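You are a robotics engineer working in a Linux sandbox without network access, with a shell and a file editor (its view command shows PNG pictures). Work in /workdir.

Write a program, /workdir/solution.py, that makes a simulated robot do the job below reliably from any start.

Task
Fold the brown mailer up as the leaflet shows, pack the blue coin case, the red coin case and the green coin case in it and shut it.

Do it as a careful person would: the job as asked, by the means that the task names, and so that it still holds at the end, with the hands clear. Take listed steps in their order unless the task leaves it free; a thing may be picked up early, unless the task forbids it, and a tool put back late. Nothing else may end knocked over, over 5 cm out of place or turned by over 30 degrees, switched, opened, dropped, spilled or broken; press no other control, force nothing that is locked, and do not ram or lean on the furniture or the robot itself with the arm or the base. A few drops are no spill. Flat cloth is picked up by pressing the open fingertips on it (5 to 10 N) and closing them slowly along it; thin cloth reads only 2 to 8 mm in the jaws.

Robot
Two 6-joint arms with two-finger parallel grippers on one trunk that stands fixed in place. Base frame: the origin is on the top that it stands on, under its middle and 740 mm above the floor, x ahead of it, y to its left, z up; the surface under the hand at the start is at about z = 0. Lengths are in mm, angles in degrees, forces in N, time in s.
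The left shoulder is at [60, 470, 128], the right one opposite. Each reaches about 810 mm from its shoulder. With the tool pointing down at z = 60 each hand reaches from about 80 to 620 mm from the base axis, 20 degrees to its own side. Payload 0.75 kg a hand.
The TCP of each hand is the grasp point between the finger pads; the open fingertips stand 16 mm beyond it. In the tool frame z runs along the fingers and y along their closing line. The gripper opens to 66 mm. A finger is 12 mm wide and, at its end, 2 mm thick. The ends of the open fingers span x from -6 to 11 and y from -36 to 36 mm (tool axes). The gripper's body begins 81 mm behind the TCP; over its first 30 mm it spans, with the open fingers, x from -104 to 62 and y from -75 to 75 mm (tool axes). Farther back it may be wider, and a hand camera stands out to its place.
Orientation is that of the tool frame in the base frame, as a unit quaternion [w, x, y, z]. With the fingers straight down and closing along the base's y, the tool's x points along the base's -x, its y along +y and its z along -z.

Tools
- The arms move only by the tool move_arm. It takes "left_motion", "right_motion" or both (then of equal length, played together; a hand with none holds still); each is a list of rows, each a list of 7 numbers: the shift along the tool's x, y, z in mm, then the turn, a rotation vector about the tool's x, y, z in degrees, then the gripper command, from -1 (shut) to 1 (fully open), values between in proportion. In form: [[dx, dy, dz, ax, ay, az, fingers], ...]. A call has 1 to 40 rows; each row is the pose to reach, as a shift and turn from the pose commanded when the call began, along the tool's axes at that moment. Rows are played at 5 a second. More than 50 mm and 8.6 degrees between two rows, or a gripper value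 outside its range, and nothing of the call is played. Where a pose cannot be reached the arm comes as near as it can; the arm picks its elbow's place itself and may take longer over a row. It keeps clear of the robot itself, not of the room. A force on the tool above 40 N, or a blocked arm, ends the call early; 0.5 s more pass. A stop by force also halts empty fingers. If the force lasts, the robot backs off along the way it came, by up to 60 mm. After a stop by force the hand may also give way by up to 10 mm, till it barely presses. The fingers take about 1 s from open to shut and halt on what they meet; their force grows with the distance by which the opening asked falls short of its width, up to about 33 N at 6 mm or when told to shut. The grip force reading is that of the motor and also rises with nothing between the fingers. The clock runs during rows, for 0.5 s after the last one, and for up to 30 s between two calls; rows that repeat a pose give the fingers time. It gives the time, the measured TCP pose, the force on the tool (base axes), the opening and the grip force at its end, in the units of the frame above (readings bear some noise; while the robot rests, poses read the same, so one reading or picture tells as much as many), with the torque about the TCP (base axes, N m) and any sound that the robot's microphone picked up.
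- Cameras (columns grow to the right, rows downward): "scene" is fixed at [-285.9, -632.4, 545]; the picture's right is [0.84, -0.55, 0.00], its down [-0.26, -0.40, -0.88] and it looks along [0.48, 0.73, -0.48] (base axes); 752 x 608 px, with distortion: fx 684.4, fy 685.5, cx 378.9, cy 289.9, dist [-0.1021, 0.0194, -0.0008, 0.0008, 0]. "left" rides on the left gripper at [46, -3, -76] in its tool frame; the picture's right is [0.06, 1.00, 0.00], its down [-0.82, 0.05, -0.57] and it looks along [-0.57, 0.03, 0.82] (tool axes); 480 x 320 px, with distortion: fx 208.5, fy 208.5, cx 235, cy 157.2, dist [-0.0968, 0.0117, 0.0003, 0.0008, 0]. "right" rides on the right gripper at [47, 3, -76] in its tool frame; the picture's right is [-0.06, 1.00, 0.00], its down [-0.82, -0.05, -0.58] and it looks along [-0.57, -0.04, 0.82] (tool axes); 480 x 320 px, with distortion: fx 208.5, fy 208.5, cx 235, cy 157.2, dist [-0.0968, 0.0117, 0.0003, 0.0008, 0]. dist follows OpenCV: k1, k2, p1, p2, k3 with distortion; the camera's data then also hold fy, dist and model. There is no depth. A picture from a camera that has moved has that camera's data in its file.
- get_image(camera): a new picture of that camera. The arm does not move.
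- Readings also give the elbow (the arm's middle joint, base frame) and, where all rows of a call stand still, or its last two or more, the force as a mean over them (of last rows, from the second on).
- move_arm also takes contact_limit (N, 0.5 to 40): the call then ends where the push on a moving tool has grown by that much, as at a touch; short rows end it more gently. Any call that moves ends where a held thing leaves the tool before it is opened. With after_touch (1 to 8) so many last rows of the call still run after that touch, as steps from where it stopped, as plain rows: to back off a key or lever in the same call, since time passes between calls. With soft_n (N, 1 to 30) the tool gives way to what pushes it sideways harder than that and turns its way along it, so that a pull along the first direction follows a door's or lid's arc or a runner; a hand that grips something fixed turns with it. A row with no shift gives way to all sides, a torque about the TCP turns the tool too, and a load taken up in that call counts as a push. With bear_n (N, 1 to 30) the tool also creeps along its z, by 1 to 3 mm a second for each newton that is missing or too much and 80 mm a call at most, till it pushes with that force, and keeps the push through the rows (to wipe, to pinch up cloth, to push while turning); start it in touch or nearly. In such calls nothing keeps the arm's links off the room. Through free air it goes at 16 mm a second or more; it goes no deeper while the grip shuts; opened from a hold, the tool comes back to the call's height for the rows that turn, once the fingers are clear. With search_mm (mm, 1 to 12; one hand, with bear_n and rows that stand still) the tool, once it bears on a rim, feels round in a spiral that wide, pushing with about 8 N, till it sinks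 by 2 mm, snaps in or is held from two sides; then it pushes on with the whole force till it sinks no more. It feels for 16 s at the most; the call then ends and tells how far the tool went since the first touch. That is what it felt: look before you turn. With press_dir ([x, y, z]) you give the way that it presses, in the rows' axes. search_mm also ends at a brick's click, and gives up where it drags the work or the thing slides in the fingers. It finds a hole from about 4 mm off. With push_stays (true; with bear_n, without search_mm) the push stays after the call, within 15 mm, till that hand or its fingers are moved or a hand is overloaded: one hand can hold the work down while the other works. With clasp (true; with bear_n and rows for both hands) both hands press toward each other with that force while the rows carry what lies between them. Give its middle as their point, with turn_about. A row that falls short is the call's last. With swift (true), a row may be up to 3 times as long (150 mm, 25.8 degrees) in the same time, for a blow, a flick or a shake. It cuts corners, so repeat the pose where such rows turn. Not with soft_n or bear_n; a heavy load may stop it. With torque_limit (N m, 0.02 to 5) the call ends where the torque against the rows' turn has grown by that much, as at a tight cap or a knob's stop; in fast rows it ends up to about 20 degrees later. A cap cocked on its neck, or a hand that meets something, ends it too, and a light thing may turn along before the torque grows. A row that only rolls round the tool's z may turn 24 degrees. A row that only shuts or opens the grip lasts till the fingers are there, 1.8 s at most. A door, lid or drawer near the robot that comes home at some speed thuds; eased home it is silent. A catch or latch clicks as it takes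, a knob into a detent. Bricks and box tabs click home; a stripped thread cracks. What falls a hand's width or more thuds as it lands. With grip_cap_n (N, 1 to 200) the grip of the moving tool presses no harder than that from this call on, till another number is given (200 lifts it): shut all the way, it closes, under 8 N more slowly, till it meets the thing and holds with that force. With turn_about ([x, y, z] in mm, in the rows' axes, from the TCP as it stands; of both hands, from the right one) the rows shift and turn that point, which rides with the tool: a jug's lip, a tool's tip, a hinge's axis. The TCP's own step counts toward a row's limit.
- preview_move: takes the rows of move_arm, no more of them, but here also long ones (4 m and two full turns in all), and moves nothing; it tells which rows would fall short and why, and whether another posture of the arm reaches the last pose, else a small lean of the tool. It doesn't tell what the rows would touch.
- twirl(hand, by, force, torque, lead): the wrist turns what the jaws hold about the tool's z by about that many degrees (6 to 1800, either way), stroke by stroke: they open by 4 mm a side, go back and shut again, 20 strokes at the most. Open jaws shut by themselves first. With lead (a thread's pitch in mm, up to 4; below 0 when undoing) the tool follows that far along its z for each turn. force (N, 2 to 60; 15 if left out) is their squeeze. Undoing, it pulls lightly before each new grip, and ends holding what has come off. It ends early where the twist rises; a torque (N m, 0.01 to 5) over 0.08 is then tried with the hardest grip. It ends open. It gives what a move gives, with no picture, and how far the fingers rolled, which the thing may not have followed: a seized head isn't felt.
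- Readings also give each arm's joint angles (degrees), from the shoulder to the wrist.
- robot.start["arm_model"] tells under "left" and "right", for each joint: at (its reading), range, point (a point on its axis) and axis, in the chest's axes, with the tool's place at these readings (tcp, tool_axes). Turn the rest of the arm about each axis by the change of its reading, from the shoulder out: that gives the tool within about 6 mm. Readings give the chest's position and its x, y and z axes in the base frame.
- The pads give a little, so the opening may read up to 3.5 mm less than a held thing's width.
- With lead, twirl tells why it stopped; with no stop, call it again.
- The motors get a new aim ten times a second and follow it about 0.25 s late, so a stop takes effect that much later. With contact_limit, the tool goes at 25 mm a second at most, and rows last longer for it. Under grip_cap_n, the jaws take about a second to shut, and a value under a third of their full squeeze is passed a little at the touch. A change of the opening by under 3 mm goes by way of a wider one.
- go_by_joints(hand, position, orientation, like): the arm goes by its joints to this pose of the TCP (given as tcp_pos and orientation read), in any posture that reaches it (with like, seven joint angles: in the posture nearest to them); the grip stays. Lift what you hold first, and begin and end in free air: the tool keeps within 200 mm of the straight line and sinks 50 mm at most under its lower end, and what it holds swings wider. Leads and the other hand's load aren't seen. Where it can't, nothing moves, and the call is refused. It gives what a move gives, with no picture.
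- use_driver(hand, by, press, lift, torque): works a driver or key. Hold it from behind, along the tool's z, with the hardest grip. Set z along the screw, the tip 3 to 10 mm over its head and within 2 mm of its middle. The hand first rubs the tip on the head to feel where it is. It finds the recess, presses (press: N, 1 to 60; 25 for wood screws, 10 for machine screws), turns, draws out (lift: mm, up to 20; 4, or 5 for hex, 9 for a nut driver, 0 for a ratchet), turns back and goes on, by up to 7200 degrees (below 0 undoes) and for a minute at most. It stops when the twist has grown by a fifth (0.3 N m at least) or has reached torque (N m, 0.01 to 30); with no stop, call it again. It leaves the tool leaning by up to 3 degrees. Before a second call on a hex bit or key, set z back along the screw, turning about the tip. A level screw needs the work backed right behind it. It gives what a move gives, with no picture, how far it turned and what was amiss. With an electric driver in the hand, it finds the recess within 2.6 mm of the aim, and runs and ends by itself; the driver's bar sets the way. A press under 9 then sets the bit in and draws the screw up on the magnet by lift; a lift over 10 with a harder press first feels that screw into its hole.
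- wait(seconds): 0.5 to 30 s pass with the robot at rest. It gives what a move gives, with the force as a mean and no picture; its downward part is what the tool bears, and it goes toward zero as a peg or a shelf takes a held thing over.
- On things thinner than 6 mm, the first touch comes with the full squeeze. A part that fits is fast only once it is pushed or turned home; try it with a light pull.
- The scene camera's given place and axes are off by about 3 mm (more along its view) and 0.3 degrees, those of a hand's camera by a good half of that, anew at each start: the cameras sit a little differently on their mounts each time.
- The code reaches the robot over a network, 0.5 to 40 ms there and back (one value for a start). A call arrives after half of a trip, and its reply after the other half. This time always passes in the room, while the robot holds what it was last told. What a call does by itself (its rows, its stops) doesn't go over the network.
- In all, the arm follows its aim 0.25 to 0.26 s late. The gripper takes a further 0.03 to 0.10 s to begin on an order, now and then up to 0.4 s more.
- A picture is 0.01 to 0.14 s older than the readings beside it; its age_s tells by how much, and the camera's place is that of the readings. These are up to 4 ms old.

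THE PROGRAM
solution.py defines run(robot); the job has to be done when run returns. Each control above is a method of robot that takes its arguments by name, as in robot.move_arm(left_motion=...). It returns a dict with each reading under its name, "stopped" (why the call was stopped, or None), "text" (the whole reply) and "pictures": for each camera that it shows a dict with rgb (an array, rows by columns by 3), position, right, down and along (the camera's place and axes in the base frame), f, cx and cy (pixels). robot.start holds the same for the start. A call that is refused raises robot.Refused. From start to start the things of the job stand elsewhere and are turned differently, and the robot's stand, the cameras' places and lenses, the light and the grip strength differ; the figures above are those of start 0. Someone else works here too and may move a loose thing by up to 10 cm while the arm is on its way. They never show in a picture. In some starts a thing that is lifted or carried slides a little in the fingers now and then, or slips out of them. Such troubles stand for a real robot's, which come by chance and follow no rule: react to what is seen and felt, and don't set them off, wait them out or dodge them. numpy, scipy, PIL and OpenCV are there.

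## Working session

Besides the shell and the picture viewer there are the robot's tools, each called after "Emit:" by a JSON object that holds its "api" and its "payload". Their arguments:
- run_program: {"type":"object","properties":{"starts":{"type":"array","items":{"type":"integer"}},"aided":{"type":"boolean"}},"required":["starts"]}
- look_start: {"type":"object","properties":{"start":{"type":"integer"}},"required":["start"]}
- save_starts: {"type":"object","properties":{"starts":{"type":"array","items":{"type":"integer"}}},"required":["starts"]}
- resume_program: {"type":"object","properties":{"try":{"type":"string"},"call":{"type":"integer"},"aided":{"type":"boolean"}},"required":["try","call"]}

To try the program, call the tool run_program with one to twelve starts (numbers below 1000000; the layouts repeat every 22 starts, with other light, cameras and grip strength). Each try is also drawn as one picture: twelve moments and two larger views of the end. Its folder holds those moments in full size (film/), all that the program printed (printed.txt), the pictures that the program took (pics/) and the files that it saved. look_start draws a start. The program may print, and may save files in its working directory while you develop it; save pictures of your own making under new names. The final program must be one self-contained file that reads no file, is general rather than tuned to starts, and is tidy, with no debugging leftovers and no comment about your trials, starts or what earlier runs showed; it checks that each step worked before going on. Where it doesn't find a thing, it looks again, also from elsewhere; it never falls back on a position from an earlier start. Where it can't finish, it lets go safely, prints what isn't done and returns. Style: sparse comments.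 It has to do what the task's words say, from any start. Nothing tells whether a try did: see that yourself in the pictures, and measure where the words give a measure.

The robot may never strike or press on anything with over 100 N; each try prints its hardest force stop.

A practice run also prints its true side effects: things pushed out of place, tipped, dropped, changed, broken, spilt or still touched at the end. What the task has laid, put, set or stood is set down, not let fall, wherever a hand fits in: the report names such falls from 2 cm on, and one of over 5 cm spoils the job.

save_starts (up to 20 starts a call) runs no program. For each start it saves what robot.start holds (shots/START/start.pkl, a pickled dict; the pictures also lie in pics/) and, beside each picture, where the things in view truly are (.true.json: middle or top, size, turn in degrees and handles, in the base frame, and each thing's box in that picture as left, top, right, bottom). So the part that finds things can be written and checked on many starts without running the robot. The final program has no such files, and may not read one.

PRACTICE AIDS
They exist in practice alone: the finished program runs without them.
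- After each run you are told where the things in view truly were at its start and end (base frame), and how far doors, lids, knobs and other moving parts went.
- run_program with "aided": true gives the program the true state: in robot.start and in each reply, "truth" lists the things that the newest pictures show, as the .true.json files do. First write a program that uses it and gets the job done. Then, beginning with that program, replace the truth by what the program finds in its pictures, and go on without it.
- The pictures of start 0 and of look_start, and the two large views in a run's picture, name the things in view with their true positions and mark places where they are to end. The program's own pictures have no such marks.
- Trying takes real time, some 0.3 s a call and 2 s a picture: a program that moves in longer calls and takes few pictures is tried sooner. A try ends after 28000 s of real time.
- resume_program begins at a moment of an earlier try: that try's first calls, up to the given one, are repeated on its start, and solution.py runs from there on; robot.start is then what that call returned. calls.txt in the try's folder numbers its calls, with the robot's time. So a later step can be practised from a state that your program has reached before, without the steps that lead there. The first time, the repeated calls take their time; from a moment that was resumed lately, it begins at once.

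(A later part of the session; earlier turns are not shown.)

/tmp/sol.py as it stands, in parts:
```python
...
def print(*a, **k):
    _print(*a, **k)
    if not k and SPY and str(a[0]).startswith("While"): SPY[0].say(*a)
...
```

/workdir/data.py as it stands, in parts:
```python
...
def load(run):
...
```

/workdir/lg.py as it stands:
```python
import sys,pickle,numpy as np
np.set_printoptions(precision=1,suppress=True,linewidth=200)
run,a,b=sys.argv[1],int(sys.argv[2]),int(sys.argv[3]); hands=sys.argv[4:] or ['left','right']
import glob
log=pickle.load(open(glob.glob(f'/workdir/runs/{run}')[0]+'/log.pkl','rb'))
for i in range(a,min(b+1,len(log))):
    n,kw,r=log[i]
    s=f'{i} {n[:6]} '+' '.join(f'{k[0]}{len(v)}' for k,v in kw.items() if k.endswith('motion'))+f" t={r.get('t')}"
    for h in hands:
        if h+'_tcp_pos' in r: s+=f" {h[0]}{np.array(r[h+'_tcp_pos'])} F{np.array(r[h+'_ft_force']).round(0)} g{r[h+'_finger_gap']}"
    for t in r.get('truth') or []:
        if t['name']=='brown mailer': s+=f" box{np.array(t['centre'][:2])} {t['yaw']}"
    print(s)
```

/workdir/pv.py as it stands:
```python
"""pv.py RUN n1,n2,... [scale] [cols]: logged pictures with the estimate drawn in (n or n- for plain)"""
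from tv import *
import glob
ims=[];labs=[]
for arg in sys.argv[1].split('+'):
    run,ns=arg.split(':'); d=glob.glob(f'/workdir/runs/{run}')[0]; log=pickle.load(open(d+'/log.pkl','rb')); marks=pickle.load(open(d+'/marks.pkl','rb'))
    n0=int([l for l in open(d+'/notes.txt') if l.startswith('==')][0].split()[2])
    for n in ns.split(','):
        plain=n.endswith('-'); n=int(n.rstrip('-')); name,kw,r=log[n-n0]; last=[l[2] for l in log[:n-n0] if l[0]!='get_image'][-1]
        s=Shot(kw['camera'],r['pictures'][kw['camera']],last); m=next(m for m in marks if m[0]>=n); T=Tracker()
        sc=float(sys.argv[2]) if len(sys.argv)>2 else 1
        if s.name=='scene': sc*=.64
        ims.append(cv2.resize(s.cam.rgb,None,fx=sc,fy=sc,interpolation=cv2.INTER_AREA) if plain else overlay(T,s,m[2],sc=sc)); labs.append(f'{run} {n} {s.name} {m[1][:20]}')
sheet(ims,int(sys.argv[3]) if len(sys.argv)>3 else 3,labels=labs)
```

```bash
cd /workdir && sed -n 275,306p src/job.py; cat src/eye.py
```

```text
    def edge_poses(pose):
        """pose makes a hand's pose from the way out of a crease, the height, the outward lean and the opening.
        Gives the way out, and the pose that puts the outer finger's tip at a distance and angle from the crease."""
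        out = pose(201, 0, 0, 0)[:3] - pose(200, 0, 0, 0)[:3]
        def arc(r, angle, lean, gap):
            c, s = cs(angle)
            return by_finger(pose(r * c + 1.2 * s, 1.5 + r * s - 1.2 * c, lean, gap), out)
        return out, arc

    def front_wall(self):
        L, R = self.left, self.right
        if not self.begin(65, {'front': 83}): return
        hook, start = self.lay_out(), max(16, self.angles['front'] - 10)
        def pose(a, z, lean, gap): return self.at(-55.5 - a, hook, z, 90, -lean, 0, gap)
        out, arc = self.edge_poses(pose)
        def below(inward): return by_finger(pose(56.5 - inward, -14, 50, 50), out)
        def behind(angle): return arc(43.5, angle, *knots(angle, [(16, 42, 50), (30, 36, 50), (70, 30, 34), (90, 30, 26)]))
        flat = self.angles['front'] < 20
        L.travel(*[] if flat else [L.moved(dz=70)], self.at(-40, -10, 60 if flat else 90, 45, -20, 0, 50), raised(below(-16), 45) if flat else backed(behind(start), 50))
        base = self.at(22, -32, CARD, -170 - self.place[2], *(rz(-self.place[2])[:2, :2] @ [25, -33]))
        self.hold(R, base, backed(base, 150), backed(base, 45))
        self.look(R, L, moved=3)
        if flat: L.follow([below(-16), below(12), arc(43.5, 0, 50, 50), behind(start)], step=9)
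        self.note('begun', L)  # dev
        L.follow([behind(a) for a in span(start, 148, 6)], step=7)
        self.rest(6)
        self.note('front held', L)  # dev
        L.follow([behind(a) for a in span(148, 81, 8)], step=10)
        L.travel(self.at(-70, -10, 85, 90, -15, 0, 34))
        self.expect(3, {('front ear', 1): -3, ('front ear', -1): -3})
        self.check(L, R)
        self.let_go(R)

NAMES = list(PANELS)
BOX, PLACE, LEVEL, SCENE = np.arange(6), np.array([0, 1, 5]), np.array([2, 3, 4]), np.arange(6, 12)
ZERO, PLAY, MOUNT = ({hand: np.arange(6) + 12 + 18 * i + 6 * k for i, hand in enumerate(HANDS)} for k in range(3))
ANGLE = {name: 48 + i for i, name in enumerate(NAMES[1:])}
SIZE = 48 + len(ANGLE)

def lineage(name): return [] if name == 'base' else [name] + lineage(PANELS[name][0])

def edge_points():
    """Points along the blank's cuts and creases: panel, place, direction, outward normal, and whether it is a crease."""
    creases = [(n, np.array(at), np.array(way)) for n, (_, at, way, _) in PANELS.items() if n != 'base']
    def inside(name, p): return cv2.pointPolygonTest(np.array(PANELS[name][3], np.float32), (float(p[0]), float(p[1])), False) > 0
    rows = []
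    for i, (name, (parent, *_, outline)) in enumerate(PANELS.items()):
        for loop in [outline] + SLOTS * (name == 'base'):
            loop = np.array(loop, float)
            for a, b in zip(loop, np.roll(loop, -1, 0)):
                length = np.linalg.norm(b - a)
                if length < 7: continue
                t = (b - a) / length
                out = np.array([t[1], -t[0]])
                hole = len(loop) == 4 and np.ptp(loop[:, 1]) < 5
                out = -out if (cv2.pointPolygonTest(np.float32(loop), tuple(map(float, (a + b) / 2 + out)), False) > 0) != hole else out
                for s in np.arange(2.5, length - 2, 2.5):
                    p = a + t * s
                    across = [n for n in NAMES if inside(n, p + .4 * out) and not hole]
                    if across in ([], [parent]): rows.append((i, *p, *t, *out, bool(across)))
    rows = np.array(rows, float)
    flat = lambda xy, z=0.: np.c_[xy, np.full(len(xy), z)]
    return rows[:, 0].astype(int), flat(rows[:, 1:3], CARD / 2), flat(rows[:, 3:5]), flat(rows[:, 5:7]), rows[:, 7] > 0

EDGES = edge_points()
MOVES = np.array([[n in lineage(name) for n in ANGLE] for name in NAMES])
SHEET = np.full((880, 880), -1, np.int16)
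for i, name in enumerate(NAMES):
    cv2.fillPoly(SHEET, [np.int32(np.round((np.array(PANELS[name][3]) + [140, 220]) * 2))], i)

def visible_edges(angles, eye):
    """The edges that an eye at this place in the box's frame can see: panel, place, direction, and whether it is a mere line."""
    panel, point, along, out, crease = EDGES
    F = fold(angles)
    A, t = (np.array([F[n][k] for n in NAMES]) for k in (0, 1))
    turn = lambda v: np.einsum('nij,nj->ni', A[panel], v)
    point, along, out, up = turn(point) + t[panel], turn(along), turn(out), A[panel][:, :, 2]
    parent = np.array([NAMES.index(PANELS[n][0] or n) for n in NAMES])[panel]
    up2 = np.where(crease[:, None], A[parent][:, :, 2], up)
    facing = lambda v: (v * (eye - point)).sum(1) / np.linalg.norm(eye - point, axis=1)
    middle = (up + up2) / np.linalg.norm(up + up2, axis=1, keepdims=True)
    half = (middle * up).sum(1)
    parts = []
    for s in (1, -1):
        a, b = facing(s * up) > 0, facing(np.where(crease[:, None], s * up2, out)) > 0
        show = np.where(crease & ((s > 0) | (half > .97)), a & b, a | b)
        spot = point + s * middle * CARD / 2 / (np.maximum(half, .5) if s > 0 else np.ones_like(half))[:, None]
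        parts.append([v[show] for v in (panel, parent * crease + panel * ~crease, spot, along, crease & (half > .97))])
    panel, other, point, along, line = map(np.concatenate, zip(*parts))
    clear = point[:, 2] > -12
    for i in range(len(NAMES)):
        e, q = (eye - t[i]) @ A[i], (point - t[i]) @ A[i]
        for z in (.2, CARD - .2):
            with np.errstate(all='ignore'):
                k = (z - q[:, 2]) / (e[2] - q[:, 2])
            k = np.where((k > 0) & (k < 1), k, 0)
            cell = np.clip(np.round((q[:, :2] + k[:, None] * (e - q)[:, :2] + [140, 220]) * 2), 0, 879).astype(int)
            clear &= ~((k > 0) & (SHEET[cell[:, 1], cell[:, 0]] == i) & (panel != i) & (other != i))
    return panel[clear], point[clear], along[clear], line[clear]

class Shot:
    """A picture, with the readings that belong to it and the mask of what the robot hides."""
    def __init__(self, name, picture, reading):
        self.name, self.cam = name, Cam(picture)
        rgb = cv2.GaussianBlur(self.cam.rgb.astype(np.float32), (0, 0), .8)
        r, g, b = np.moveaxis(np.log(rgb + 12), 2, 0)
        self.tone = np.dstack([(r + g + b) / 3, 1.6 * (r - b), 2.5 * (g - (r + b) / 2)])
        dark = (rgb.max(2) < 48) | ((r - b < .2) & (np.abs(r - g) < .12) & (rgb.max(2) < 130))
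        block, fingers = np.ones((7, 7) if name in HANDS else (5, 5)), np.zeros(dark.shape, np.uint8)
        if name in HANDS:
            p, R = np.array(reading[name + '_tcp_pos']), q2R(reading[name + '_orientation'])
            self.q = read_joints(reading, name)
            self.mount = R.T @ (self.cam.p - p), R.T @ self.cam.C
            for s in (1, -1):
                uv = self.cam.project((FINGER + [0, reading[name + '_finger_gap'] / 2, 0]) * [1, s, 1], *self.mount)
                cv2.fillPoly(fingers, [np.int32(np.r_[uv, [[240 + 900 * s, uv[-1, 1] + 20], [240 + 900 * s, 900], [2 * uv[0, 0] - uv[1, 0], 900]]])], 1)
        self.unhidden, self.free = (cv2.erode(1 - hidden, block, borderValue=0).astype(np.float32)
                                    for hidden in (fingers, fingers | cv2.morphologyEx(dark.astype(np.uint8), cv2.MORPH_OPEN, block)))

    def peaks(self, uv, along, line, width, reach):
        """For each point, where up to five likely edges cross its normal, and how clear they are."""
        normal = along[:, ::-1] * [1, -1]
        off = np.arange(-reach - 8, reach + 8.1, .5 if reach < 12 else 1)
        step = off[1] - off[0]
        grid = uv[:, None, None] + normal[:, None, None] * off[:, None, None] + along[:, None, None] * np.arange(-6, 7, 2)[:, None]
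        gx, gy = np.moveaxis(grid.reshape(len(uv), -1, 2).astype(np.float32), 2, 0)
        strip = cv2.remap(self.tone, gx, gy, cv2.INTER_LINEAR, borderMode=cv2.BORDER_REPLICATE).reshape(*grid.shape[:3], 3).mean(2)
        free = cv2.remap(self.free, gx, gy, cv2.INTER_NEAREST).reshape(grid.shape[:3]).min(2)
        step_edge = np.linalg.norm(gaussian_filter1d(strip, .8 / step, 1, order=1), axis=2) / step
        valley = [gaussian_filter1d(strip[..., 0], s / step, 1, order=2) * (s / step) ** 2 for s in (1.6, 3.2)]
        strength = np.where(line[:, None], np.where((width > 1.5)[:, None], valley[1], valley[0]) / .007, step_edge / .016)
        a, b, c = strength[:, :-2], strength[:, 1:-1], strength[:, 2:]
        worth = np.where((b > a) & (b >= c) & (b > 0) & (np.abs(off[1:-1]) <= reach), b * b / (b * b + 1) + .15 * np.tanh(b / 6), 0) * free[:, 1:-1]
        top = np.argsort(-worth, 1)[:, :5]
        pick = lambda v: np.take_along_axis(v, top, 1)
        return off[1:-1][top] + step * pick((a - c) / np.minimum(2 * (a - 2 * b + c), -1e-6)), pick(worth)

    def edginess(self, level):
        """For twelve directions, how clear an edge runs through each pixel."""
        slopes = [cv2.Sobel(self.tone, -1, *d) / 8 for d in ((1, 0), (0, 1))]
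        for c, s in cs(np.arange(0, 180, 15)).T:
            stroke = cv2.line(np.zeros((13, 13), np.float32), *[(int(round(6 + k * c)), int(round(6 + k * s))) for k in (-6, 6)], 1)
            power = (cv2.filter2D(slopes[1] * c - slopes[0] * s, -1, stroke / stroke.sum()) ** 2).sum(2)
            yield power / (power + level ** 2)

def scan(cam, maps, point, along, middle, yaw, steps, turns):
    """Scores an outline on a picture's edge maps at a grid of places. Gives score, x, y and yaw, the best first."""
    maps = np.pad(maps, ((0, 0), (1, 1), (1, 1)))
    shifts = np.array([(middle[0] + a, middle[1] + b, 0) for a in steps for b in steps])
    found = []
    for turn in yaw + turns:
        X = shifts[:, None] + point @ rz(turn).T
        uv = cam.project(X)
        d = cam.project(X + along @ rz(turn).T) - uv
        cell = np.clip(np.round(uv + 1), 0, [cam.w + 1, cam.h + 1]).astype(int)
        score = maps[np.round(np.arctan2(d[..., 1], d[..., 0]) * 12 / np.pi).astype(int) % 12, cell[..., 1], cell[..., 0]].mean(1)
        found += [(score[i], *shifts[i, :2], turn) for i in np.argsort(-score)[:12]]
    return np.array(sorted(found, reverse=True))

def twists(axes, points):
    return np.c_[np.cross(points, axes), axes] * np.pi / 180

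def free_twists(axes, point):
    return np.r_[np.c_[axes, np.zeros((3, 3))], twists(axes, point)]

class Tracker:
    """A Kalman filter over the box's pose, its creases' angles, and the errors of the arms and cameras."""
    def __init__(self):
        self.x, self.P = np.zeros(SIZE), np.zeros((SIZE, SIZE))
        self.rng = np.random.default_rng(0)
        self.doubt(SCENE, [3, 3, 4, .3, .3, .3])
        for hand in HANDS:
            self.doubt(ZERO[hand], ZERO_SPREAD)
            self.doubt(PLAY[hand], PLAY_SPREAD)
            self.doubt(MOUNT[hand], [1.2, 1.2, 1.8, .2, .2, .2])

    def doubt(self, index, spread): self.P[index, index] += np.square(spread)

    def expect(self, index, value, spread):
        self.x[index], self.P[index], self.P[:, index] = value, 0, 0
        self.doubt(index, spread)

    def spread(self, index): return np.sqrt(self.P[index, index])

    @staticmethod
    def box(x): return x[:3], vec2R([x[3], x[4], 0]) @ rz(x[5])

    @staticmethod
    def angles(x): return {name: x[i] for name, i in ANGLE.items()}

    def camera(self, shot, x):
        """The camera's pose, and how each part of the state moves it."""
        moves = np.zeros((SIZE, 6))
        if shot.name in HANDS:
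            hand, index = shot.name, MOUNT[shot.name]
            points, axes, p, R = chain(hand, shot.q + x[ZERO[hand]] + x[PLAY[hand]])
            moves[ZERO[hand]] = moves[PLAY[hand]] = twists(axes, points)
            p, C = p + R @ shot.mount[0], R @ shot.mount[1]
        else:
            index, p, C = SCENE, shot.cam.p, shot.cam.C
        moves[index] = free_twists(C.T, p)
        return p + C @ x[index[:3]], C @ vec2R(x[index[3:]]), moves

    def edges(self, shot, x):
        """Evenly spread points of the box's outline in a picture, and how the state shifts them across it."""
        p, C, moves = self.camera(shot, x)
        origin, B = self.box(x)
        panel, point, along, line = visible_edges(self.angles(x), (p - origin) @ B)
        point, along = point @ B.T + origin, along @ B.T
        uv = shot.cam.project(point, p, C)
        along = shot.cam.project(point + along, p, C) - uv
        size = np.linalg.norm(along, axis=1)
        cell = np.clip(uv, 0, [shot.cam.w - 1, shot.cam.h - 1]).astype(int)
        good = (shot.free[cell[:, 1], cell[:, 0]] > 0) & (size > .12) & (size < 9)
        good &= np.diff(np.floor(np.cumsum(2.5 * size * good) / 10), prepend=0) > 0
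        panel, point, uv, line, along = panel[good], point[good], uv[good], line[good], (along / (size[:, None] + 1e-9))[good]
        normal = along[:, ::-1] * [1, -1]
        pull = np.stack([((shot.cam.project(point + e, p, C) - uv) * normal).sum(1) for e in np.eye(3) * .1], 1) * 10
        moves = -moves
        moves[BOX] = free_twists(np.eye(3), origin)
        F = fold(self.angles(x))
        for name, i in ANGLE.items():
            parent, at, way, _ = PANELS[name]
            A, t = F[parent]
            moves[i] = twists((B @ A @ [way[1], -way[0], 0])[None], B @ (A @ [*at, CARD / 2] + t) + origin)
        J = np.c_[pull, np.cross(point, pull)] @ moves.T
        J[:, 48:] *= MOVES[panel]
        return uv, along, line, np.linalg.norm(pull, axis=1), J

    def match(self, J, at, worth, noise, mean, root, tries):
        """The change of state that best lays the outline on the edges found, with each point's weight."""
        U, S, V = np.linalg.svd(J @ root, full_matrices=False)
        keep = max(3, (S > .7).sum())
        A, basis, base = U[:, :keep] * S[:keep], root @ V[:keep].T, J @ mean
        wide = np.linalg.norm(A, axis=1)
        def shares(z, sigma):
            return worth * np.exp(-.5 * ((at - (base + z @ A.T)[..., None]) / sigma[:, None]) ** 2) * (noise / sigma)[:, None] ** .5
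        def score(z, sigma): return TRUST * np.log1p(shares(z, sigma).sum(2) / CLUTTER).sum(1) - .5 * (z * z).sum(1)
        if tries:
            z = self.rng.normal(size=(tries, keep)) * np.where(np.arange(keep) < 7, 1.15, .3) * self.rng.uniform(.3, 1, (tries, 1)) ** .5
            z = z[np.argsort(-score(z, np.hypot(noise, .22 * wide)))[:40]]
            ladder = np.hypot(noise, np.geomspace(.3, .02, 12)[:, None] * wide)
        else:
            z = (V[:keep] @ np.linalg.lstsq(root, -mean, rcond=1e-6)[0])[None]
            ladder = noise * np.geomspace(1.8, 1, 6)[:, None]
        for sigma in ladder:
            share = shares(z, sigma)
            share /= share.sum(2, keepdims=True) + CLUTTER
            weight = TRUST * share.sum(2) / sigma ** 2
            H = np.swapaxes(weight[..., None] * A, 1, 2) @ A + np.eye(keep)
            z = np.linalg.solve(H, ((TRUST * (share * (at - base[:, None])).sum(2) / sigma ** 2) @ A)[..., None])[..., 0]
        scores = score(z, noise)
        best = np.argmax(scores)
        return mean + basis @ z[best], share[best].sum(1), scores[best]

    def placed(self, shot):
        """The picture's camera, put where it most likely stood."""
        cam = copy.copy(shot.cam)
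        cam.p, cam.C, _ = self.camera(shot, self.x)
        return cam

    def search(self, shot, guess, reach, turn):
        """The likeliest places of the box within this reach and turn of the supposed one."""
        x = self.x.copy()
        for index, value, _ in guess: x[index] = value
        cam, (origin, B) = self.placed(shot), self.box(x)
        _, point, along, _ = visible_edges(self.angles(x), (cam.p - origin) @ B)
        if len(point) < 40: return []
        point, along = (v[::max(1, len(v) // 130)] for v in (point, along))
        middle, maps = point.mean(0) * [1, 1, 0], []
        for edge in shot.edginess(.016):
            near = cv2.dilate(edge * shot.free, cv2.getStructuringElement(cv2.MORPH_ELLIPSE, (7, 7))) * shot.free
            maps.append((near - cv2.blur(near, (45, 45)) / (cv2.blur(shot.free, (45, 45)) + 1e-3)) * shot.free)
        places = []
        for _, *place in scan(cam, maps, point - middle, along, origin + B @ middle, self.x[5], np.arange(-reach, reach + 1, 6.), np.arange(-turn, turn + 1, 3.)):
            if len(places) < 5 and all((np.abs(np.subtract(place, other)) > [13, 13, 7]).any() for other in places): places.append(place)
        return [np.r_[place[:2] - (rz(place[2]) @ middle)[:2], place[2]] for place in places]

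    def fit(self, shots, start=None):
        """Fits the state to pictures. Gives a score, the state, its covariance, and how well each outline point matched."""
        x = self.x.copy() if start is None else start.copy()
        w, V = np.linalg.eigh(self.P)
        root = V[:, w > 1e-7] * np.sqrt(w[w > 1e-7])
        for tries in (1200, 500, 0, 0) if start is None else (0, 0):
            parts = []
            for shot in shots:
                uv, along, line, width, J = self.edges(shot, x)
                if len(uv) < 3: continue
                reach = np.clip(np.percentile(2.6 * np.linalg.norm(J @ root, axis=1) + np.abs(J @ (self.x - x)), 85), 6, 40) if tries else 6
                parts.append((J, *shot.peaks(uv, along, line, width, int(reach)), np.hypot(.75, .45 * width)))
            if not parts: return -99, self.x, self.P, np.zeros(1)
            J, at, worth, noise = map(np.concatenate, zip(*parts))
            change, share, score = self.match(J, at, worth, noise, self.x - x, root, tries)
            x += change
        A = J @ root * np.sqrt(TRUST * share)[:, None] / noise[:, None]
        return score - .2 * len(share), x, root @ np.linalg.solve(A.T @ A + np.eye(A.shape[1]), root.T), share

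    def best(self, shots, guesses):
        """The best of the fits that begin with each guess: a list of parts of the state, with their values and spreads.
        The first guess is the likeliest."""
        x, P, fits = self.x, self.P, []
        for guess in guesses:
            self.x, self.P = x.copy(), P.copy()
            for part in guess: self.expect(*part)
            fits.append(self.fit(shots))
        self.x, self.P = x, P
        self.fits = fits  # dev
        return max(fits, key=lambda fit: fit[0] + 3 * (fit is fits[0]))

    def accept(self, fit):
        _, x, P, share = fit
        good = len(share) >= 25 and share.mean() > .45
        self.quality = len(share), share.mean()  # dev
        if good: self.x, self.P = x, P
        return good

    def locate(self, shots, reach, turn, guesses):
        """Looks for the box all over this reach and turn."""
        tries = [[*guess, (PLACE, place, [8, 8, 4])] for guess in guesses for shot in shots for place in self.search(shot, guess, reach, turn)]
        if not tries: return False
        start = self.best(shots, tries)[1]
        x, P = self.x.copy(), self.P.copy()
        self.expect(PLACE, start[PLACE], [60, 60, 30])
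        for index, *_ in guesses[-1]: self.expect(index, start[index], 8)
        if self.accept(self.fit(shots, start)): return True
        self.x, self.P = x, P
        return False
```

```bash
cd /workdir && python3 - <<'E'
import pickle
log=pickle.load(open('runs/061_start49/log.pkl','rb'))
print([(i,l[1]['camera']) for i,l in enumerate(log) if l[0]=='get_image' and (10<i<86 or 176<i<200)])
E
python3 pv.py 061_start49:181,187,194-,196- 1.3 2
```

```text
[(11, 'right'), (14, 'left'), (37, 'left'), (47, 'left'), (56, 'left'), (66, 'left'), (74, 'left'), (85, 'left'), (177, 'scene'), (182, 'right'), (183, 'left'), (184, 'scene'), (188, 'right'), (189, 'left'), (190, 'scene'), (194, 'scene'), (195, 'left'), (196, 'right')]Traceback (most recent call last):
  File "/workdir/pv.py", line 10, in <module>
    s=Shot(kw['camera'],r['pictures'][kw['camera']],last); m=next(m for m in marks if m[0]>=n); T=Tracker()
           ~~^^^^^^^^^^
KeyError: 'camera'
```

```bash
cd /workdir && python3 pv.py 061_start49:182,188,194-,196- 1.3 2
```

```text
(no output)
```

View /workdir/v/a.png

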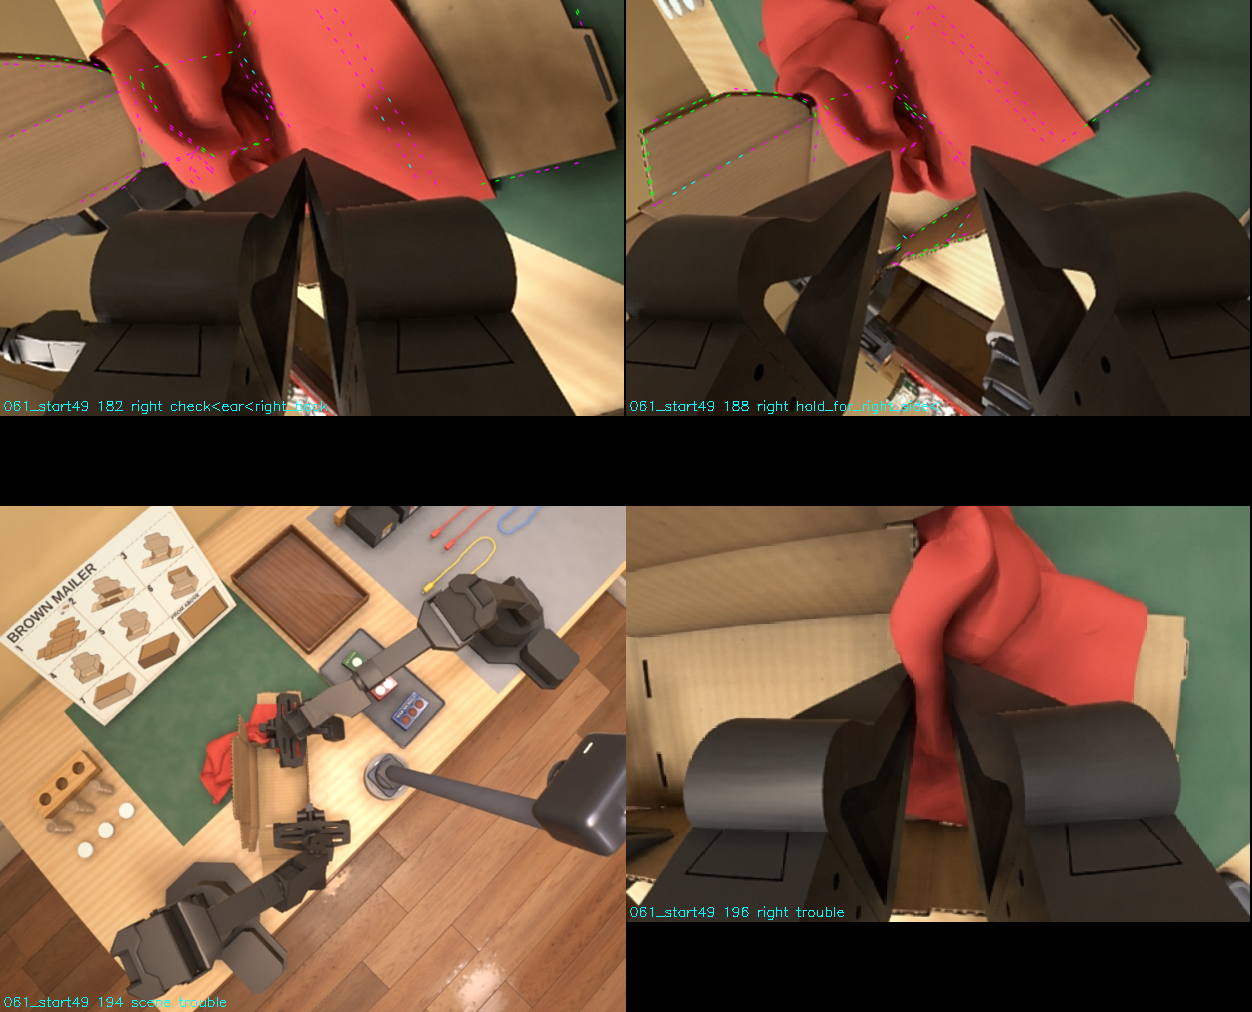

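```bash
cd /workdir && python3 - <<'E'
import pickle
log=pickle.load(open('runs/061_start49/log.pkl','rb'))
print([(i,l[1]['camera']) for i,l in enumerate(log) if l[0]=='get_image' and (85<i<178)])
E
python3 pv.py 061_start49:14-,37-,47-,56-,74-,85-,87-,143-,144-,151-,152-,177- .85 3
```

```text
[(87, 'left'), (93, 'left'), (105, 'right'), (106, 'left'), (112, 'left'), (113, 'right'), (117, 'left'), (122, 'left'), (143, 'left'), (144, 'right'), (151, 'left'), (152, 'right'), (154, 'left'), (155, 'right'), (160, 'left'), (161, 'right'), (168, 'left'), (175, 'right'), (176, 'left'), (177, 'scene')]
```

View /workdir/v/a.png

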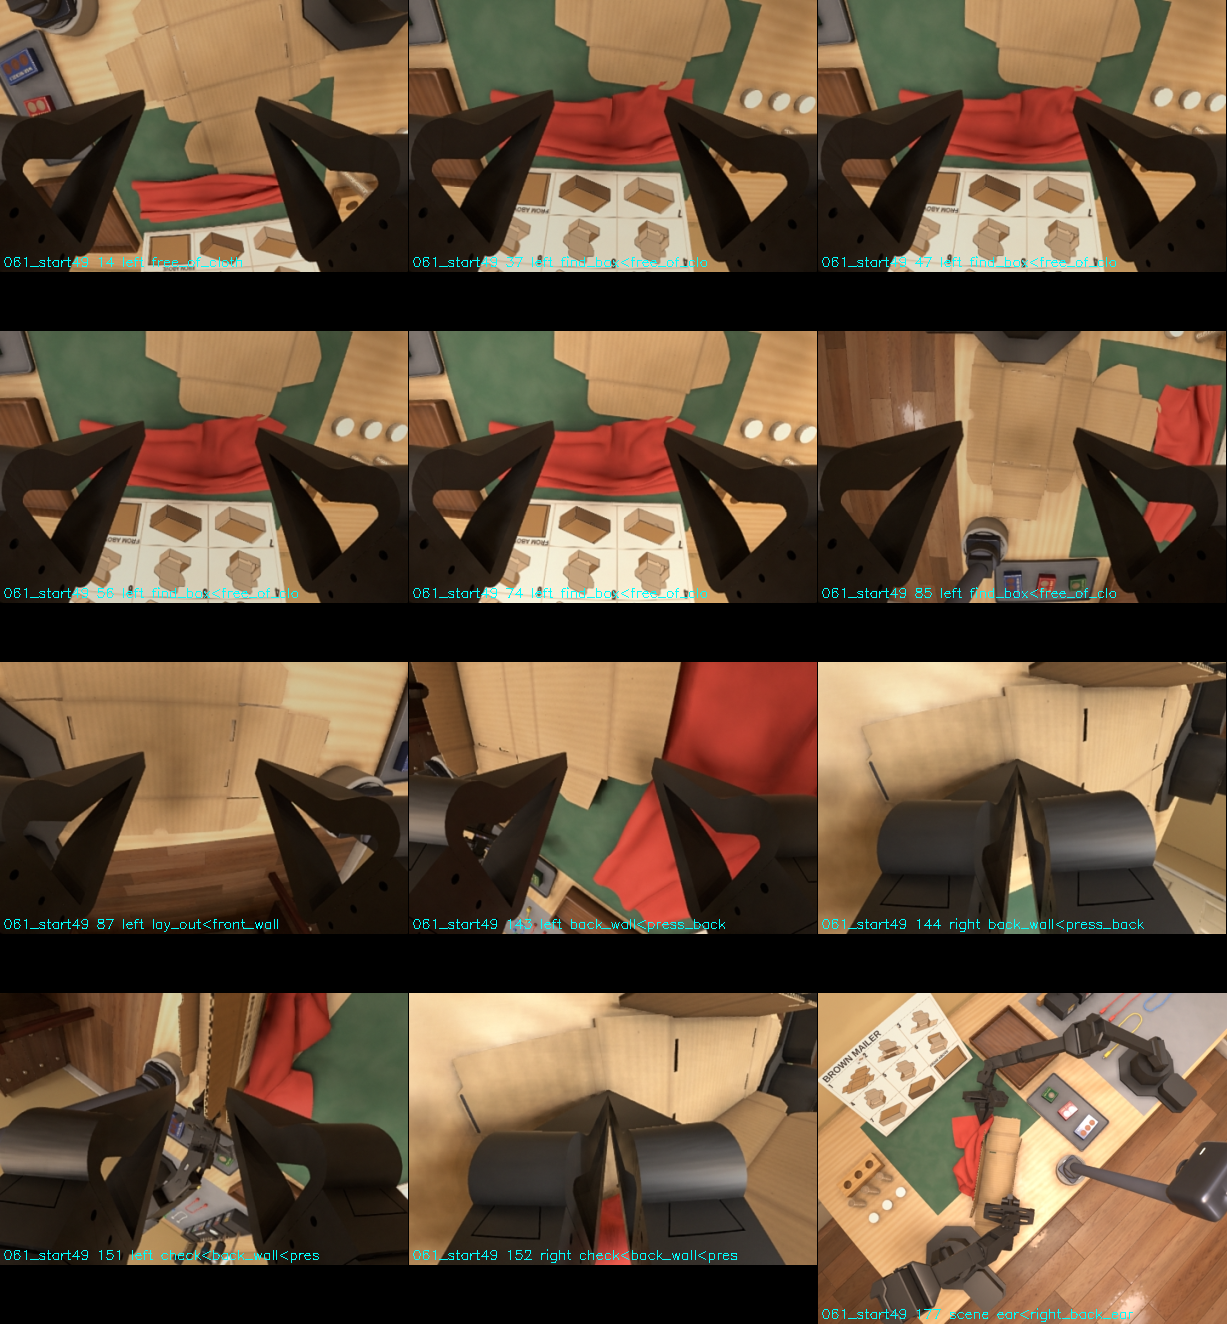

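```bash
cd /workdir && python3 - <<'E'
import pickle,cv2,numpy as np
log=pickle.load(open('runs/061_start49/log.pkl','rb'))
def im(n): 
    l=log[n]; return l[2]['pictures'][l[1]['camera']]['rgb']
a=[cv2.resize(im(14)[150:270,200:380],None,fx=3.4,fy=3.4,interpolation=cv2.INTER_CUBIC),cv2.resize(im(37)[50:170,200:380],None,fx=3.4,fy=3.4,interpolation=cv2.INTER_CUBIC),
cv2.resize(im(47)[50:170,200:380],None,fx=3.4,fy=3.4,interpolation=cv2.INTER_CUBIC),cv2.resize(im(85)[40:160,300:480],None,fx=3.4,fy=3.4,interpolation=cv2.INTER_CUBIC)]
cv2.imwrite('v/a.png',np.vstack([np.hstack(a[:2]),np.hstack(a[2:])])[...,::-1])
E
python3 lg.py 061_start49 14 48; grep -h "cloth [0-9]" runs/0[5-6]*/notes.txt | wc -l; for d in runs/0[4-6]*; do n=$(grep -c "cloth [1-9]" $d/notes.txt 2>/dev/null); m=$(sed -n '/== freeing/,/== front_wall/p' $d/notes.txt 2>/dev/null | grep -c "touch right"); [ "$m" != "0" ] && echo "$d drag=$m" $(grep "cloth [0-9]" $d/notes.txt | sed 's/.*cloth//' | tr -d '\n'); done
```

```text
14 get_im  t=None box[126. 250.] -86.0
15 move_a l12 t=27.3 l[416.5 243.1  26.9] F[ 1. -1.  3.] g66.0 r[ 240.5 -122.2  163.3] F[4. 5. 0.] g66.0 box[126. 250.] -86.0
16 move_a l1 t=28.1 l[416.3 242.9  23.8] F[ 1. -1.  3.] g66.0 r[ 240.5 -122.3  163.4] F[4. 6. 1.] g66.0 box[126. 250.] -86.0
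17 move_a l1 t=28.8 l[415.8 242.5  22.1] F[ 2. -0.  4.] g66.0 r[ 240.6 -122.3  163.2] F[3. 4. 0.] g66.0 box[126. 250.] -86.0
18 move_a l1 t=29.6 l[414.7 243.4  20.2] F[ 2. -1.  3.] g66.0 r[ 240.6 -122.3  163.2] F[ 4.  5. -0.] g66.0 box[126. 250.] -86.0
19 move_a l1 t=30.3 l[414.8 243.3  18.3] F[1. 0. 3.] g66.0 r[ 240.6 -122.4  163.3] F[4. 5. 0.] g66.0 box[126. 250.] -86.0
20 move_a l1 t=31.1 l[415.2 243.1  18. ] F[ 0. -1.  6.] g66.0 r[ 240.6 -122.5  163.3] F[ 4.  4. -1.] g66.0 box[126. 250.] -86.0
21 move_a l1 t=31.8 l[415.6 242.7  17.6] F[ 0. -1. 14.] g66.0 r[ 240.6 -122.5  163.4] F[ 3.  5. -0.] g66.0 box[126. 250.] -86.0
22 move_a l1 t=32.5 l[415.3 242.8  17.6] F[-2. -0. 13.] g65.9 r[ 240.6 -122.6  163.5] F[3. 4. 1.] g66.0 box[126. 250.] -86.0
23 move_a r12 t=35.5 l[415.3 242.8  17.6] F[-0. -0. 13.] g65.9 r[210.2 196.8  16.6] F[ -4. -17.  -0.] g0.0 box[126. 250.] -86.0
24 move_a r1 t=36.3 l[415.3 242.8  17.6] F[ 0. -0. 13.] g65.9 r[210.3 197.7  16.5] F[ -3. -10.   3.] g0.0 box[126. 250.] -86.0
25 move_a r1 t=37.0 l[415.3 242.8  17.6] F[-1. -0. 13.] g65.9 r[210.4 197.7  16.3] F[ -4. -14.   4.] g0.0 box[126. 250.] -86.0
26 move_a r1 t=37.8 l[415.3 242.8  17.6] F[-0. -0. 13.] g65.9 r[210.5 197.8  16.2] F[-1. -4.  7.] g0.0 box[126. 250.] -86.0
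27 move_a r1 t=38.5 l[415.3 242.8  17.6] F[-0. -0. 12.] g65.9 r[210.9 198.4  16.5] F[-1. -3.  7.] g0.0 box[126. 251.] -86.0
28 move_a r1 t=39.5 l[415.3 242.8  17.6] F[ 0. -0. 12.] g65.9 r[211.  199.   16.4] F[-1. -1.  8.] g0.0 box[126. 251.] -86.0
29 move_a r1 t=40.2 l[415.3 242.8  17.5] F[ 0. -1. 10.] g65.6 r[211.6 198.   16.2] F[ 3. 21. 20.] g0.0 box[126. 250.] -86.0
30 move_a r6 t=42.0 l[415.2 242.8  17.5] F[-2. -0. 12.] g65.6 r[128.4 190.2  16.7] F[ 7. 11. 12.] g0.0 box[ 62. 248.] -88.0
31 move_a r2 t=42.9 l[415.2 242.8  17.5] F[-0.  0. 13.] g65.6 r[112.7 201.8  15.9] F[  6. -20.  18.] g0.0 box[ 61. 262.] -91.0
32 move_a r3 t=44.0 l[415.1 242.8  17.5] F[-0.  1. 13.] g65.6 r[112.5 201.4  16.3] F[ 1. 15.  8.] g0.0 box[ 61. 262.] -91.0
33 move_a l4 t=45.4 l[450.7 238.5  17.4] F[-15.   3.  10.] g66.1 r[117.5 200.5  16.2] F[ 3. 11. 11.] g0.0 box[ 73. 264.] -94.0
34 move_a l2 t=46.3 l[458.4 242.   25.5] F[-2.  1. -5.] g66.1 r[117.6 200.4  16.3] F[ 1. 13. 10.] g0.0 box[ 73. 264.] -94.0
35 move_a l5 t=47.9 l[460.3 242.2 114.9] F[-0.  0. -5.] g66.1 r[117.6 200.4  16.3] F[ 2. 12. 10.] g0.0 box[ 73. 264.] -94.0
36 move_a l7 t=49.8 l[310.  201.8 216.2] F[ 1. -1. -4.] g66.1 r[117.5 200.2  16.3] F[ 2. 10. 10.] g0.0 box[ 73. 264.] -94.0
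37 get_im  t=None box[ 73. 264.] -94.0
38 move_a l11 t=52.6 l[349.  327.8  21.8] F[ 1. -2.  3.] g0.0 r[117.5 200.1  16.3] F[2. 9. 9.] g0.0 box[ 73. 264.] -94.0
39 move_a l1 t=53.4 l[348.8 328.   19.7] F[-1. -1.  3.] g0.0 r[117.5 200.1  16.3] F[2. 8. 9.] g0.0 box[ 73. 264.] -94.0
40 move_a l1 t=54.1 l[348.8 328.2  19.2] F[ 0. -1.  4.] g0.0 r[117.5 200.   16.3] F[1. 9. 9.] g0.0 box[ 73. 264.] -94.0
41 move_a l1 t=54.9 l[349.1 328.2  18.8] F[-1. -1.  8.] g0.0 r[117.5 200.   16.3] F[2. 7. 9.] g0.0 box[ 73. 264.] -94.0
42 move_a l1 t=55.6 l[349.1 328.2  18.5] F[ 1. -5. 20.] g0.0 r[117.4 200.   16.3] F[1. 8. 8.] g0.0 box[ 73. 264.] -94.0
43 move_a l5 t=57.2 l[396.3 325.7  18.8] F[-12.   2.   9.] g0.0 r[117.6 200.   16.8] F[2. 6. 6.] g0.0 box[ 75. 264.] -94.0
44 move_a l2 t=58.1 l[401.3 329.2  27.1] F[ 0. -1. -6.] g0.0 r[117.7 199.8  16.6] F[2. 5. 7.] g0.0 box[ 76. 265.] -94.0
45 move_a l4 t=59.5 l[401.4 330.3  87.8] F[-0.  0. -5.] g0.0 r[117.7 199.7  16.5] F[1. 4. 9.] g0.0 box[ 76. 265.] -94.0
46 move_a l9 t=61.8 l[312.2 202.9 216.1] F[-5.  6. -3.] g65.7 r[117.6 199.6  16.5] F[1. 6. 8.] g0.0 box[ 76. 265.] -94.0
47 get_im  t=None box[ 76. 265.] -94.0
48 move_a l11 t=64.7 l[362.4 277.1  24.1] F[ 1. -2.  4.] g0.1 r[117.6 199.6  16.5] F[1. 4. 8.] g0.0 box[ 76. 264.] -94.0
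64
runs/053_start25 drag=1 12 21.1 28 606 [310. 20. 3.] 74 [352. 116. 3.] 0
runs/053_start31 drag=1 12 21.2 27 0
runs/053_start33 drag=1 12 20.9 30 0
runs/053_start38 drag=1 12 21.1 31 214 [352. 20. 3.] 88 [358. 137. 3.]
runs/053_start5 drag=1 12 21.7 32 208 [346. 329. 3.] 146 [355. 218. 3.] 38 [358. 284. 3.]
runs/053_start7 drag=1 12 20.9 29 642 [328. 251. 3.] 247 [337. 167. 3.] 91 [358. 221. 3.]
runs/061_start44 drag=1 12 20.1 43 4 [361. 20. 3.]
runs/061_start47 drag=1 12 20.8 45 834 [313. 20. 3.] 307 [334. 161. 3.] 0
runs/061_start49 drag=1 12 21.4 42 139 [334. 332. 3.] 110 [352. 284. 3.] 137 [352. 284. 3.] 134 [352. 287. 3.] 122 [352. 284. 3.]
runs/061_start55 drag=1 12 20.6 49 0
runs/061_start61 drag=1 12 20.7 44 179 [337. 224. 3.] 0
```

View /workdir/v/a.png

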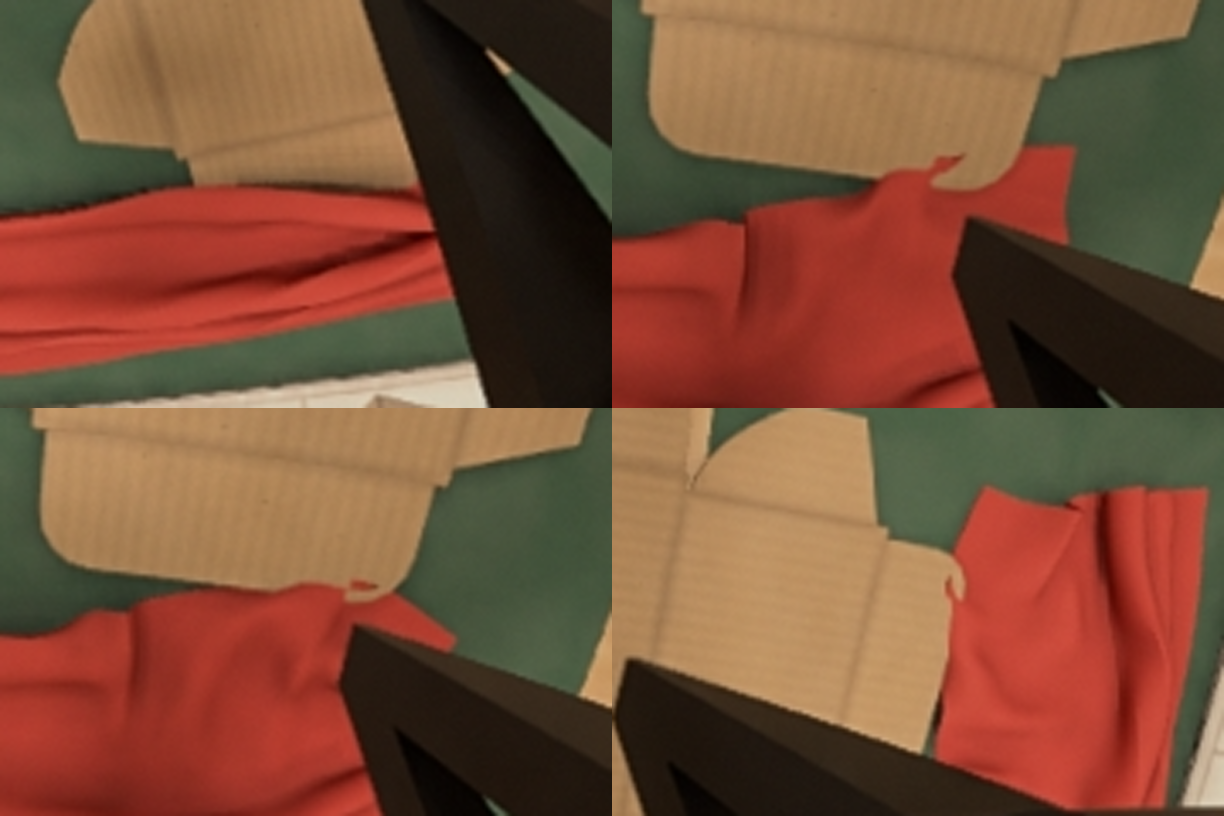

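```bash
cd /workdir && for s in 50 56 59 61 58; do echo "=== $s"; sed -n '/== blue/,/== left_wing/p' runs/061_start$s/notes.txt | grep -v "look_inside<\|take_side\|find_box" | cut -c1-330; done
```

```text
=== 50
== blue_coin_case 199 291.2 549
[205] to_packing<pack [147 126 61] d[2 -1.7 0.8] Rinner=101!98 Rtop=78!81 q=194/0.66 
[209]   case blue [  67.5 -183.    91. ] ([63.0, -183.0, 12.0], -89.0)
[211]   case blue [  66. -183.   91.] ([63.0, -183.0, 12.0], -89.0) 0.84 0.28
   # 212 stopped in row 6 (right hand): the force on the tool passed its limit at 46 N (the readings are from after the stop); the commanded pose is now the measured one
TROUBLE Stuck('stopped in row 6 (right hand): the force on the tool passed its limit at 46 N (the readings are from after the stop); the commanded pose is now the measured one') <lambda>:1540 pack:1361 pick:1349 follow:658 play:656
[215] trouble [147 126 61] d[2 -1.7 0.8] | l miss[0.3 -1.5 4.2] F[0 1 -2] g63.9 | r miss[0 0 0] F[-2 2 7] g65.6
[229]   case blue [  96.5 -197.    87. ] ([91.0, -195.0, 12.0], -92.0)
[231]   case blue [  93.5 -195.5   88. ] ([91.0, -195.0, 12.0], -92.0) 0.83 0.31
   # 232 stopped in row 6 (right hand): the force on the tool passed its limit at 43 N (the readings are from after the stop); the commanded pose is now the measured one
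TROUBLE Stuck('stopped in row 6 (right hand): the force on the tool passed its limit at 43 N (the readings are from after the stop); the commanded pose is now the measured one') <lambda>:1540 pack:1361 pick:1349 follow:658 play:656
[235] trouble [147 126 61] d[2.4 -2.2 0.6] | r miss[0 0 0] F[2 2 7] g66.0
[249]   case blue [  96.5 -197.    87. ] ([91.0, -195.0, 12.0], -92.0)
[251]   case blue [  93.5 -195.    87. ] ([91.0, -195.0, 12.0], -92.0) 0.84 0.34
   # 252 stopped in row 6 (right hand): the force on the tool passed its limit at 42 N (the readings are from after the stop); the commanded pose is now the measured one
TROUBLE Stuck('stopped in row 6 (right hand): the force on the tool passed its limit at 42 N (the readings are from after the stop); the commanded pose is now the measured one') <lambda>:1540 pack:1361 pick:1349 follow:658 play:656
[255] trouble [147 126 60] d[1.6 -1.9 0.4] | r miss[0 0 0] F[3 3 9] g66.0
[269]   case blue [  96.5 -196.5   87. ] ([91.0, -195.0, 12.0], -92.0)
[271]   case blue [  93.5 -195.    88. ] ([91.0, -195.0, 12.0], -92.0) 0.85 0.32
   # 272 stopped in row 6 (right hand): the force on the tool passed its limit at 43 N (the readings are from after the stop); the commanded pose is now the measured one
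TROUBLE Stuck('stopped in row 6 (right hand): the force on the tool passed its limit at 43 N (the readings are from after the stop); the commanded pose is now the measured one') <lambda>:1540 pack:1361 pick:1349 follow:658 play:656
[275] trouble [147 126 61] d[2 -2.5 0.5] | r miss[0 0 0] F[2 2 8] g65.7
GAVE UP blue_coin_case
=== 56
== blue_coin_case 200 290.8 617
[206] to_packing<pack [152 125 61] d[5.8 2.4 0.7] back=87 q=175/0.69 
[210]   case blue [  59.  -150.5   90. ] ([56.0, -153.0, 12.0], -89.0)
[212]   case blue [  63. -150.   91.] ([56.0, -153.0, 12.0], -89.0) 0.86 0.28
TROUBLE Stuck('the blue coin case is not where it was') <lambda>:1540 pack:1361 pick:1348
[215] trouble [152 125 61] d[5.8 2.4 0.7] | r miss[1.3 -1.1 1.3] F[7 3 0] g64.0
[229]   case blue [  60.5 -150.    92. ] ([56.0, -153.0, 12.0], -89.0)
[231]   case blue [  62.  -151.5   90. ] ([56.0, -153.0, 12.0], -89.0) 0.85 0.36
      slid 2.4 0.83 48.1
      inside {'blue': 574}
== red_coin_case 242 353.4 702
[245]   case red [ 145.5 -152.5   81. ] ([141.0, -157.0, 12.0], -97.0)
[247]   case red [ 146.5 -154.5   82. ] ([141.0, -157.0, 12.0], -97.0) 0.96 0.59
TROUBLE Stuck('the right hand did not get hold') <lambda>:1540 pack:1361 pick:1351 pinch:840
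[252] trouble [152 125 61] d[6.1 2.3 1 ] | r miss[-1.3 -0.3 -1.6] F[-1 -0 2] g0.0
[266]   case red [  71.  -147.5   83. ] ([68.0, -148.0, 12.0], -97.0)
[268]   case red [  74.5 -145.5   84. ] ([68.0, -148.0, 12.0], -97.0) 0.95 0.49
      slid 1.7 0.82 45.6
      inside {'blue': 735, 'red': 218}
== green_coin_case 278 402.7 776
[281]   case green [ 231.  -159.5    4. ] ([226.0, -160.0, 12.0], -86.0)
[283]   case green [ 232.  -158.5    3. ] ([226.0, -160.0, 12.0], -86.0) 0.88 0.38
      slid 2.4 0.78 42.7
      inside {'blue': 511, 'red': 172, 'green': 223}
== left_wing 293 424.0 812
=== 59
== blue_coin_case 198 297.1 610
[204] to_packing<pack [160 126 61] d[5.9 -5.2 -0.1] Rbe=90!92 Rinner=100!95 Router=90!92 Rtop=79!85 q=215/0.67 
[208]   case blue [  57.5 -232.    81. ] ([59.0, -228.0, 12.0], -98.0)
[210]   case blue [  60.5 -232.    82. ] ([59.0, -228.0, 12.0], -98.0) 0.85 0.41
      slid 2.2 0.85 45.2
      inside {'blue': 286}
== red_coin_case 221 332.9 656
[224]   case red [ 147.5 -241.5   75. ] ([142.0, -244.0, 12.0], -106.0)
[226]   case red [ 143.  -248.5   74. ] ([142.0, -244.0, 12.0], -106.0) 0.97 0.58
      slid 7.9 0.73 42.8
      inside {'blue': 434, 'red': 247}
== green_coin_case 236 361.8 696
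[239]   case green [ 232. -258.   -4.] ([226.0, -259.0, 12.0], -95.0)
[241]   case green [ 225.5 -264.5   -5. ] ([226.0, -259.0, 12.0], -95.0) 0.9 0.74
TROUBLE Stuck('the right hand did not get hold') <lambda>:1540 pack:1361 pick:1351 pinch:840
[246] trouble [159 128 61] d[5.4 -3 -0 ] | l miss[0.5 -1.3 7 ] F[-1 -0 0] g65.8 | r miss[-2 -0.5 -1.9] F[0 1 2] g0.0
[260]   case green [ 149. -223.  -15.] ([144.0, -224.0, 12.0], -106.0)
[262]   case green [ 146.  -228.5  -17. ] ([144.0, -224.0, 12.0], -106.0) 0.9 0.63
      slid 1.1 0.76 43.0
      inside {'blue': 291, 'red': 127, 'green': 231}
== left_wing 272 414.5 771
=== 61
== blue_coin_case 236 332.9 731
[242] to_packing<pack [145 126 61] d[-0.1 -0.5 -0.3] back=86 Rbe=90!93 Rfe=90!93 q=187/0.67 
[246]   case blue [ 248.5 -250.    96. ] ([247.0, -248.0, 12.0], 97.0)
[248]   case blue [ 246.5 -250.5   97. ] ([247.0, -248.0, 12.0], 97.0) 0.81 0.51
      slid -1.5 0.63 44.9
      inside {'blue': 466}
== red_coin_case 258 367.1 782
[261]   case red [ 163. -256.   86.] ([162.0, -253.0, 12.0], 89.0)
[263]   case red [ 161.5 -256.    88. ] ([162.0, -253.0, 12.0], 89.0) 0.96 0.57
      slid -5.1 0.74 42.7
      inside {'blue': 603, 'red': 254}
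== green_coin_case 273 394.3 821
[276]   case green [  78.5 -257.5   16. ] ([77.0, -258.0, 12.0], 100.0)
[278]   case green [  76.5 -260.     9. ] ([77.0, -258.0, 12.0], 100.0) 0.87 0.6
TROUBLE Stuck('the right hand did not get hold') <lambda>:1540 pack:1361 pick:1351 pinch:840
[283] trouble [145 126 61] d[-0.2 -1.2 -0 ] | l miss[3 -3 4.9] F[0 -1 0] g63.2 | r miss[-1.5 -1.3 -1.5] F[-0 2 9] g0.3
[297]   case green [ 172.5 -241.    96. ] ([171.0, -238.0, 12.0], 98.0)
[299]   case green [ 170.  -240.5   98. ] ([171.0, -238.0, 12.0], 98.0) 0.87 0.71
      slid -0.0 0.6 42.8
      inside {'blue': 269, 'red': 165, 'green': 272}
== left_wing 309 449.9 898
=== 58
== blue_coin_case 196 291.8 545
[202] to_packing<pack [147 126 61] d[-2.8 -2.4 -0.2] Router=90!92 q=218/0.71 
[206]   case blue [ 208.5 -136.5   97. ] ([213.0, -137.0, 12.0], 98.0)
[208]   case blue [ 209.  -136.5   97. ] ([213.0, -137.0, 12.0], 98.0) 0.84 0.57
      slid -5.6 0.82 45.1
      inside {'blue': 312}
== red_coin_case 218 323.9 589
[221]   case red [ 139.5 -138.5   88. ] ([128.0, -144.0, 12.0], 90.0)
[223]   case red [ 124.5 -143.5   88. ] ([128.0, -144.0, 12.0], 90.0) 0.95 0.47
      slid -4.9 0.76 43.1
      inside {'blue': 301, 'red': 233, 'green': 137}
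== green_coin_case 233 350.7 624
== left_wing 233 350.7 624
```

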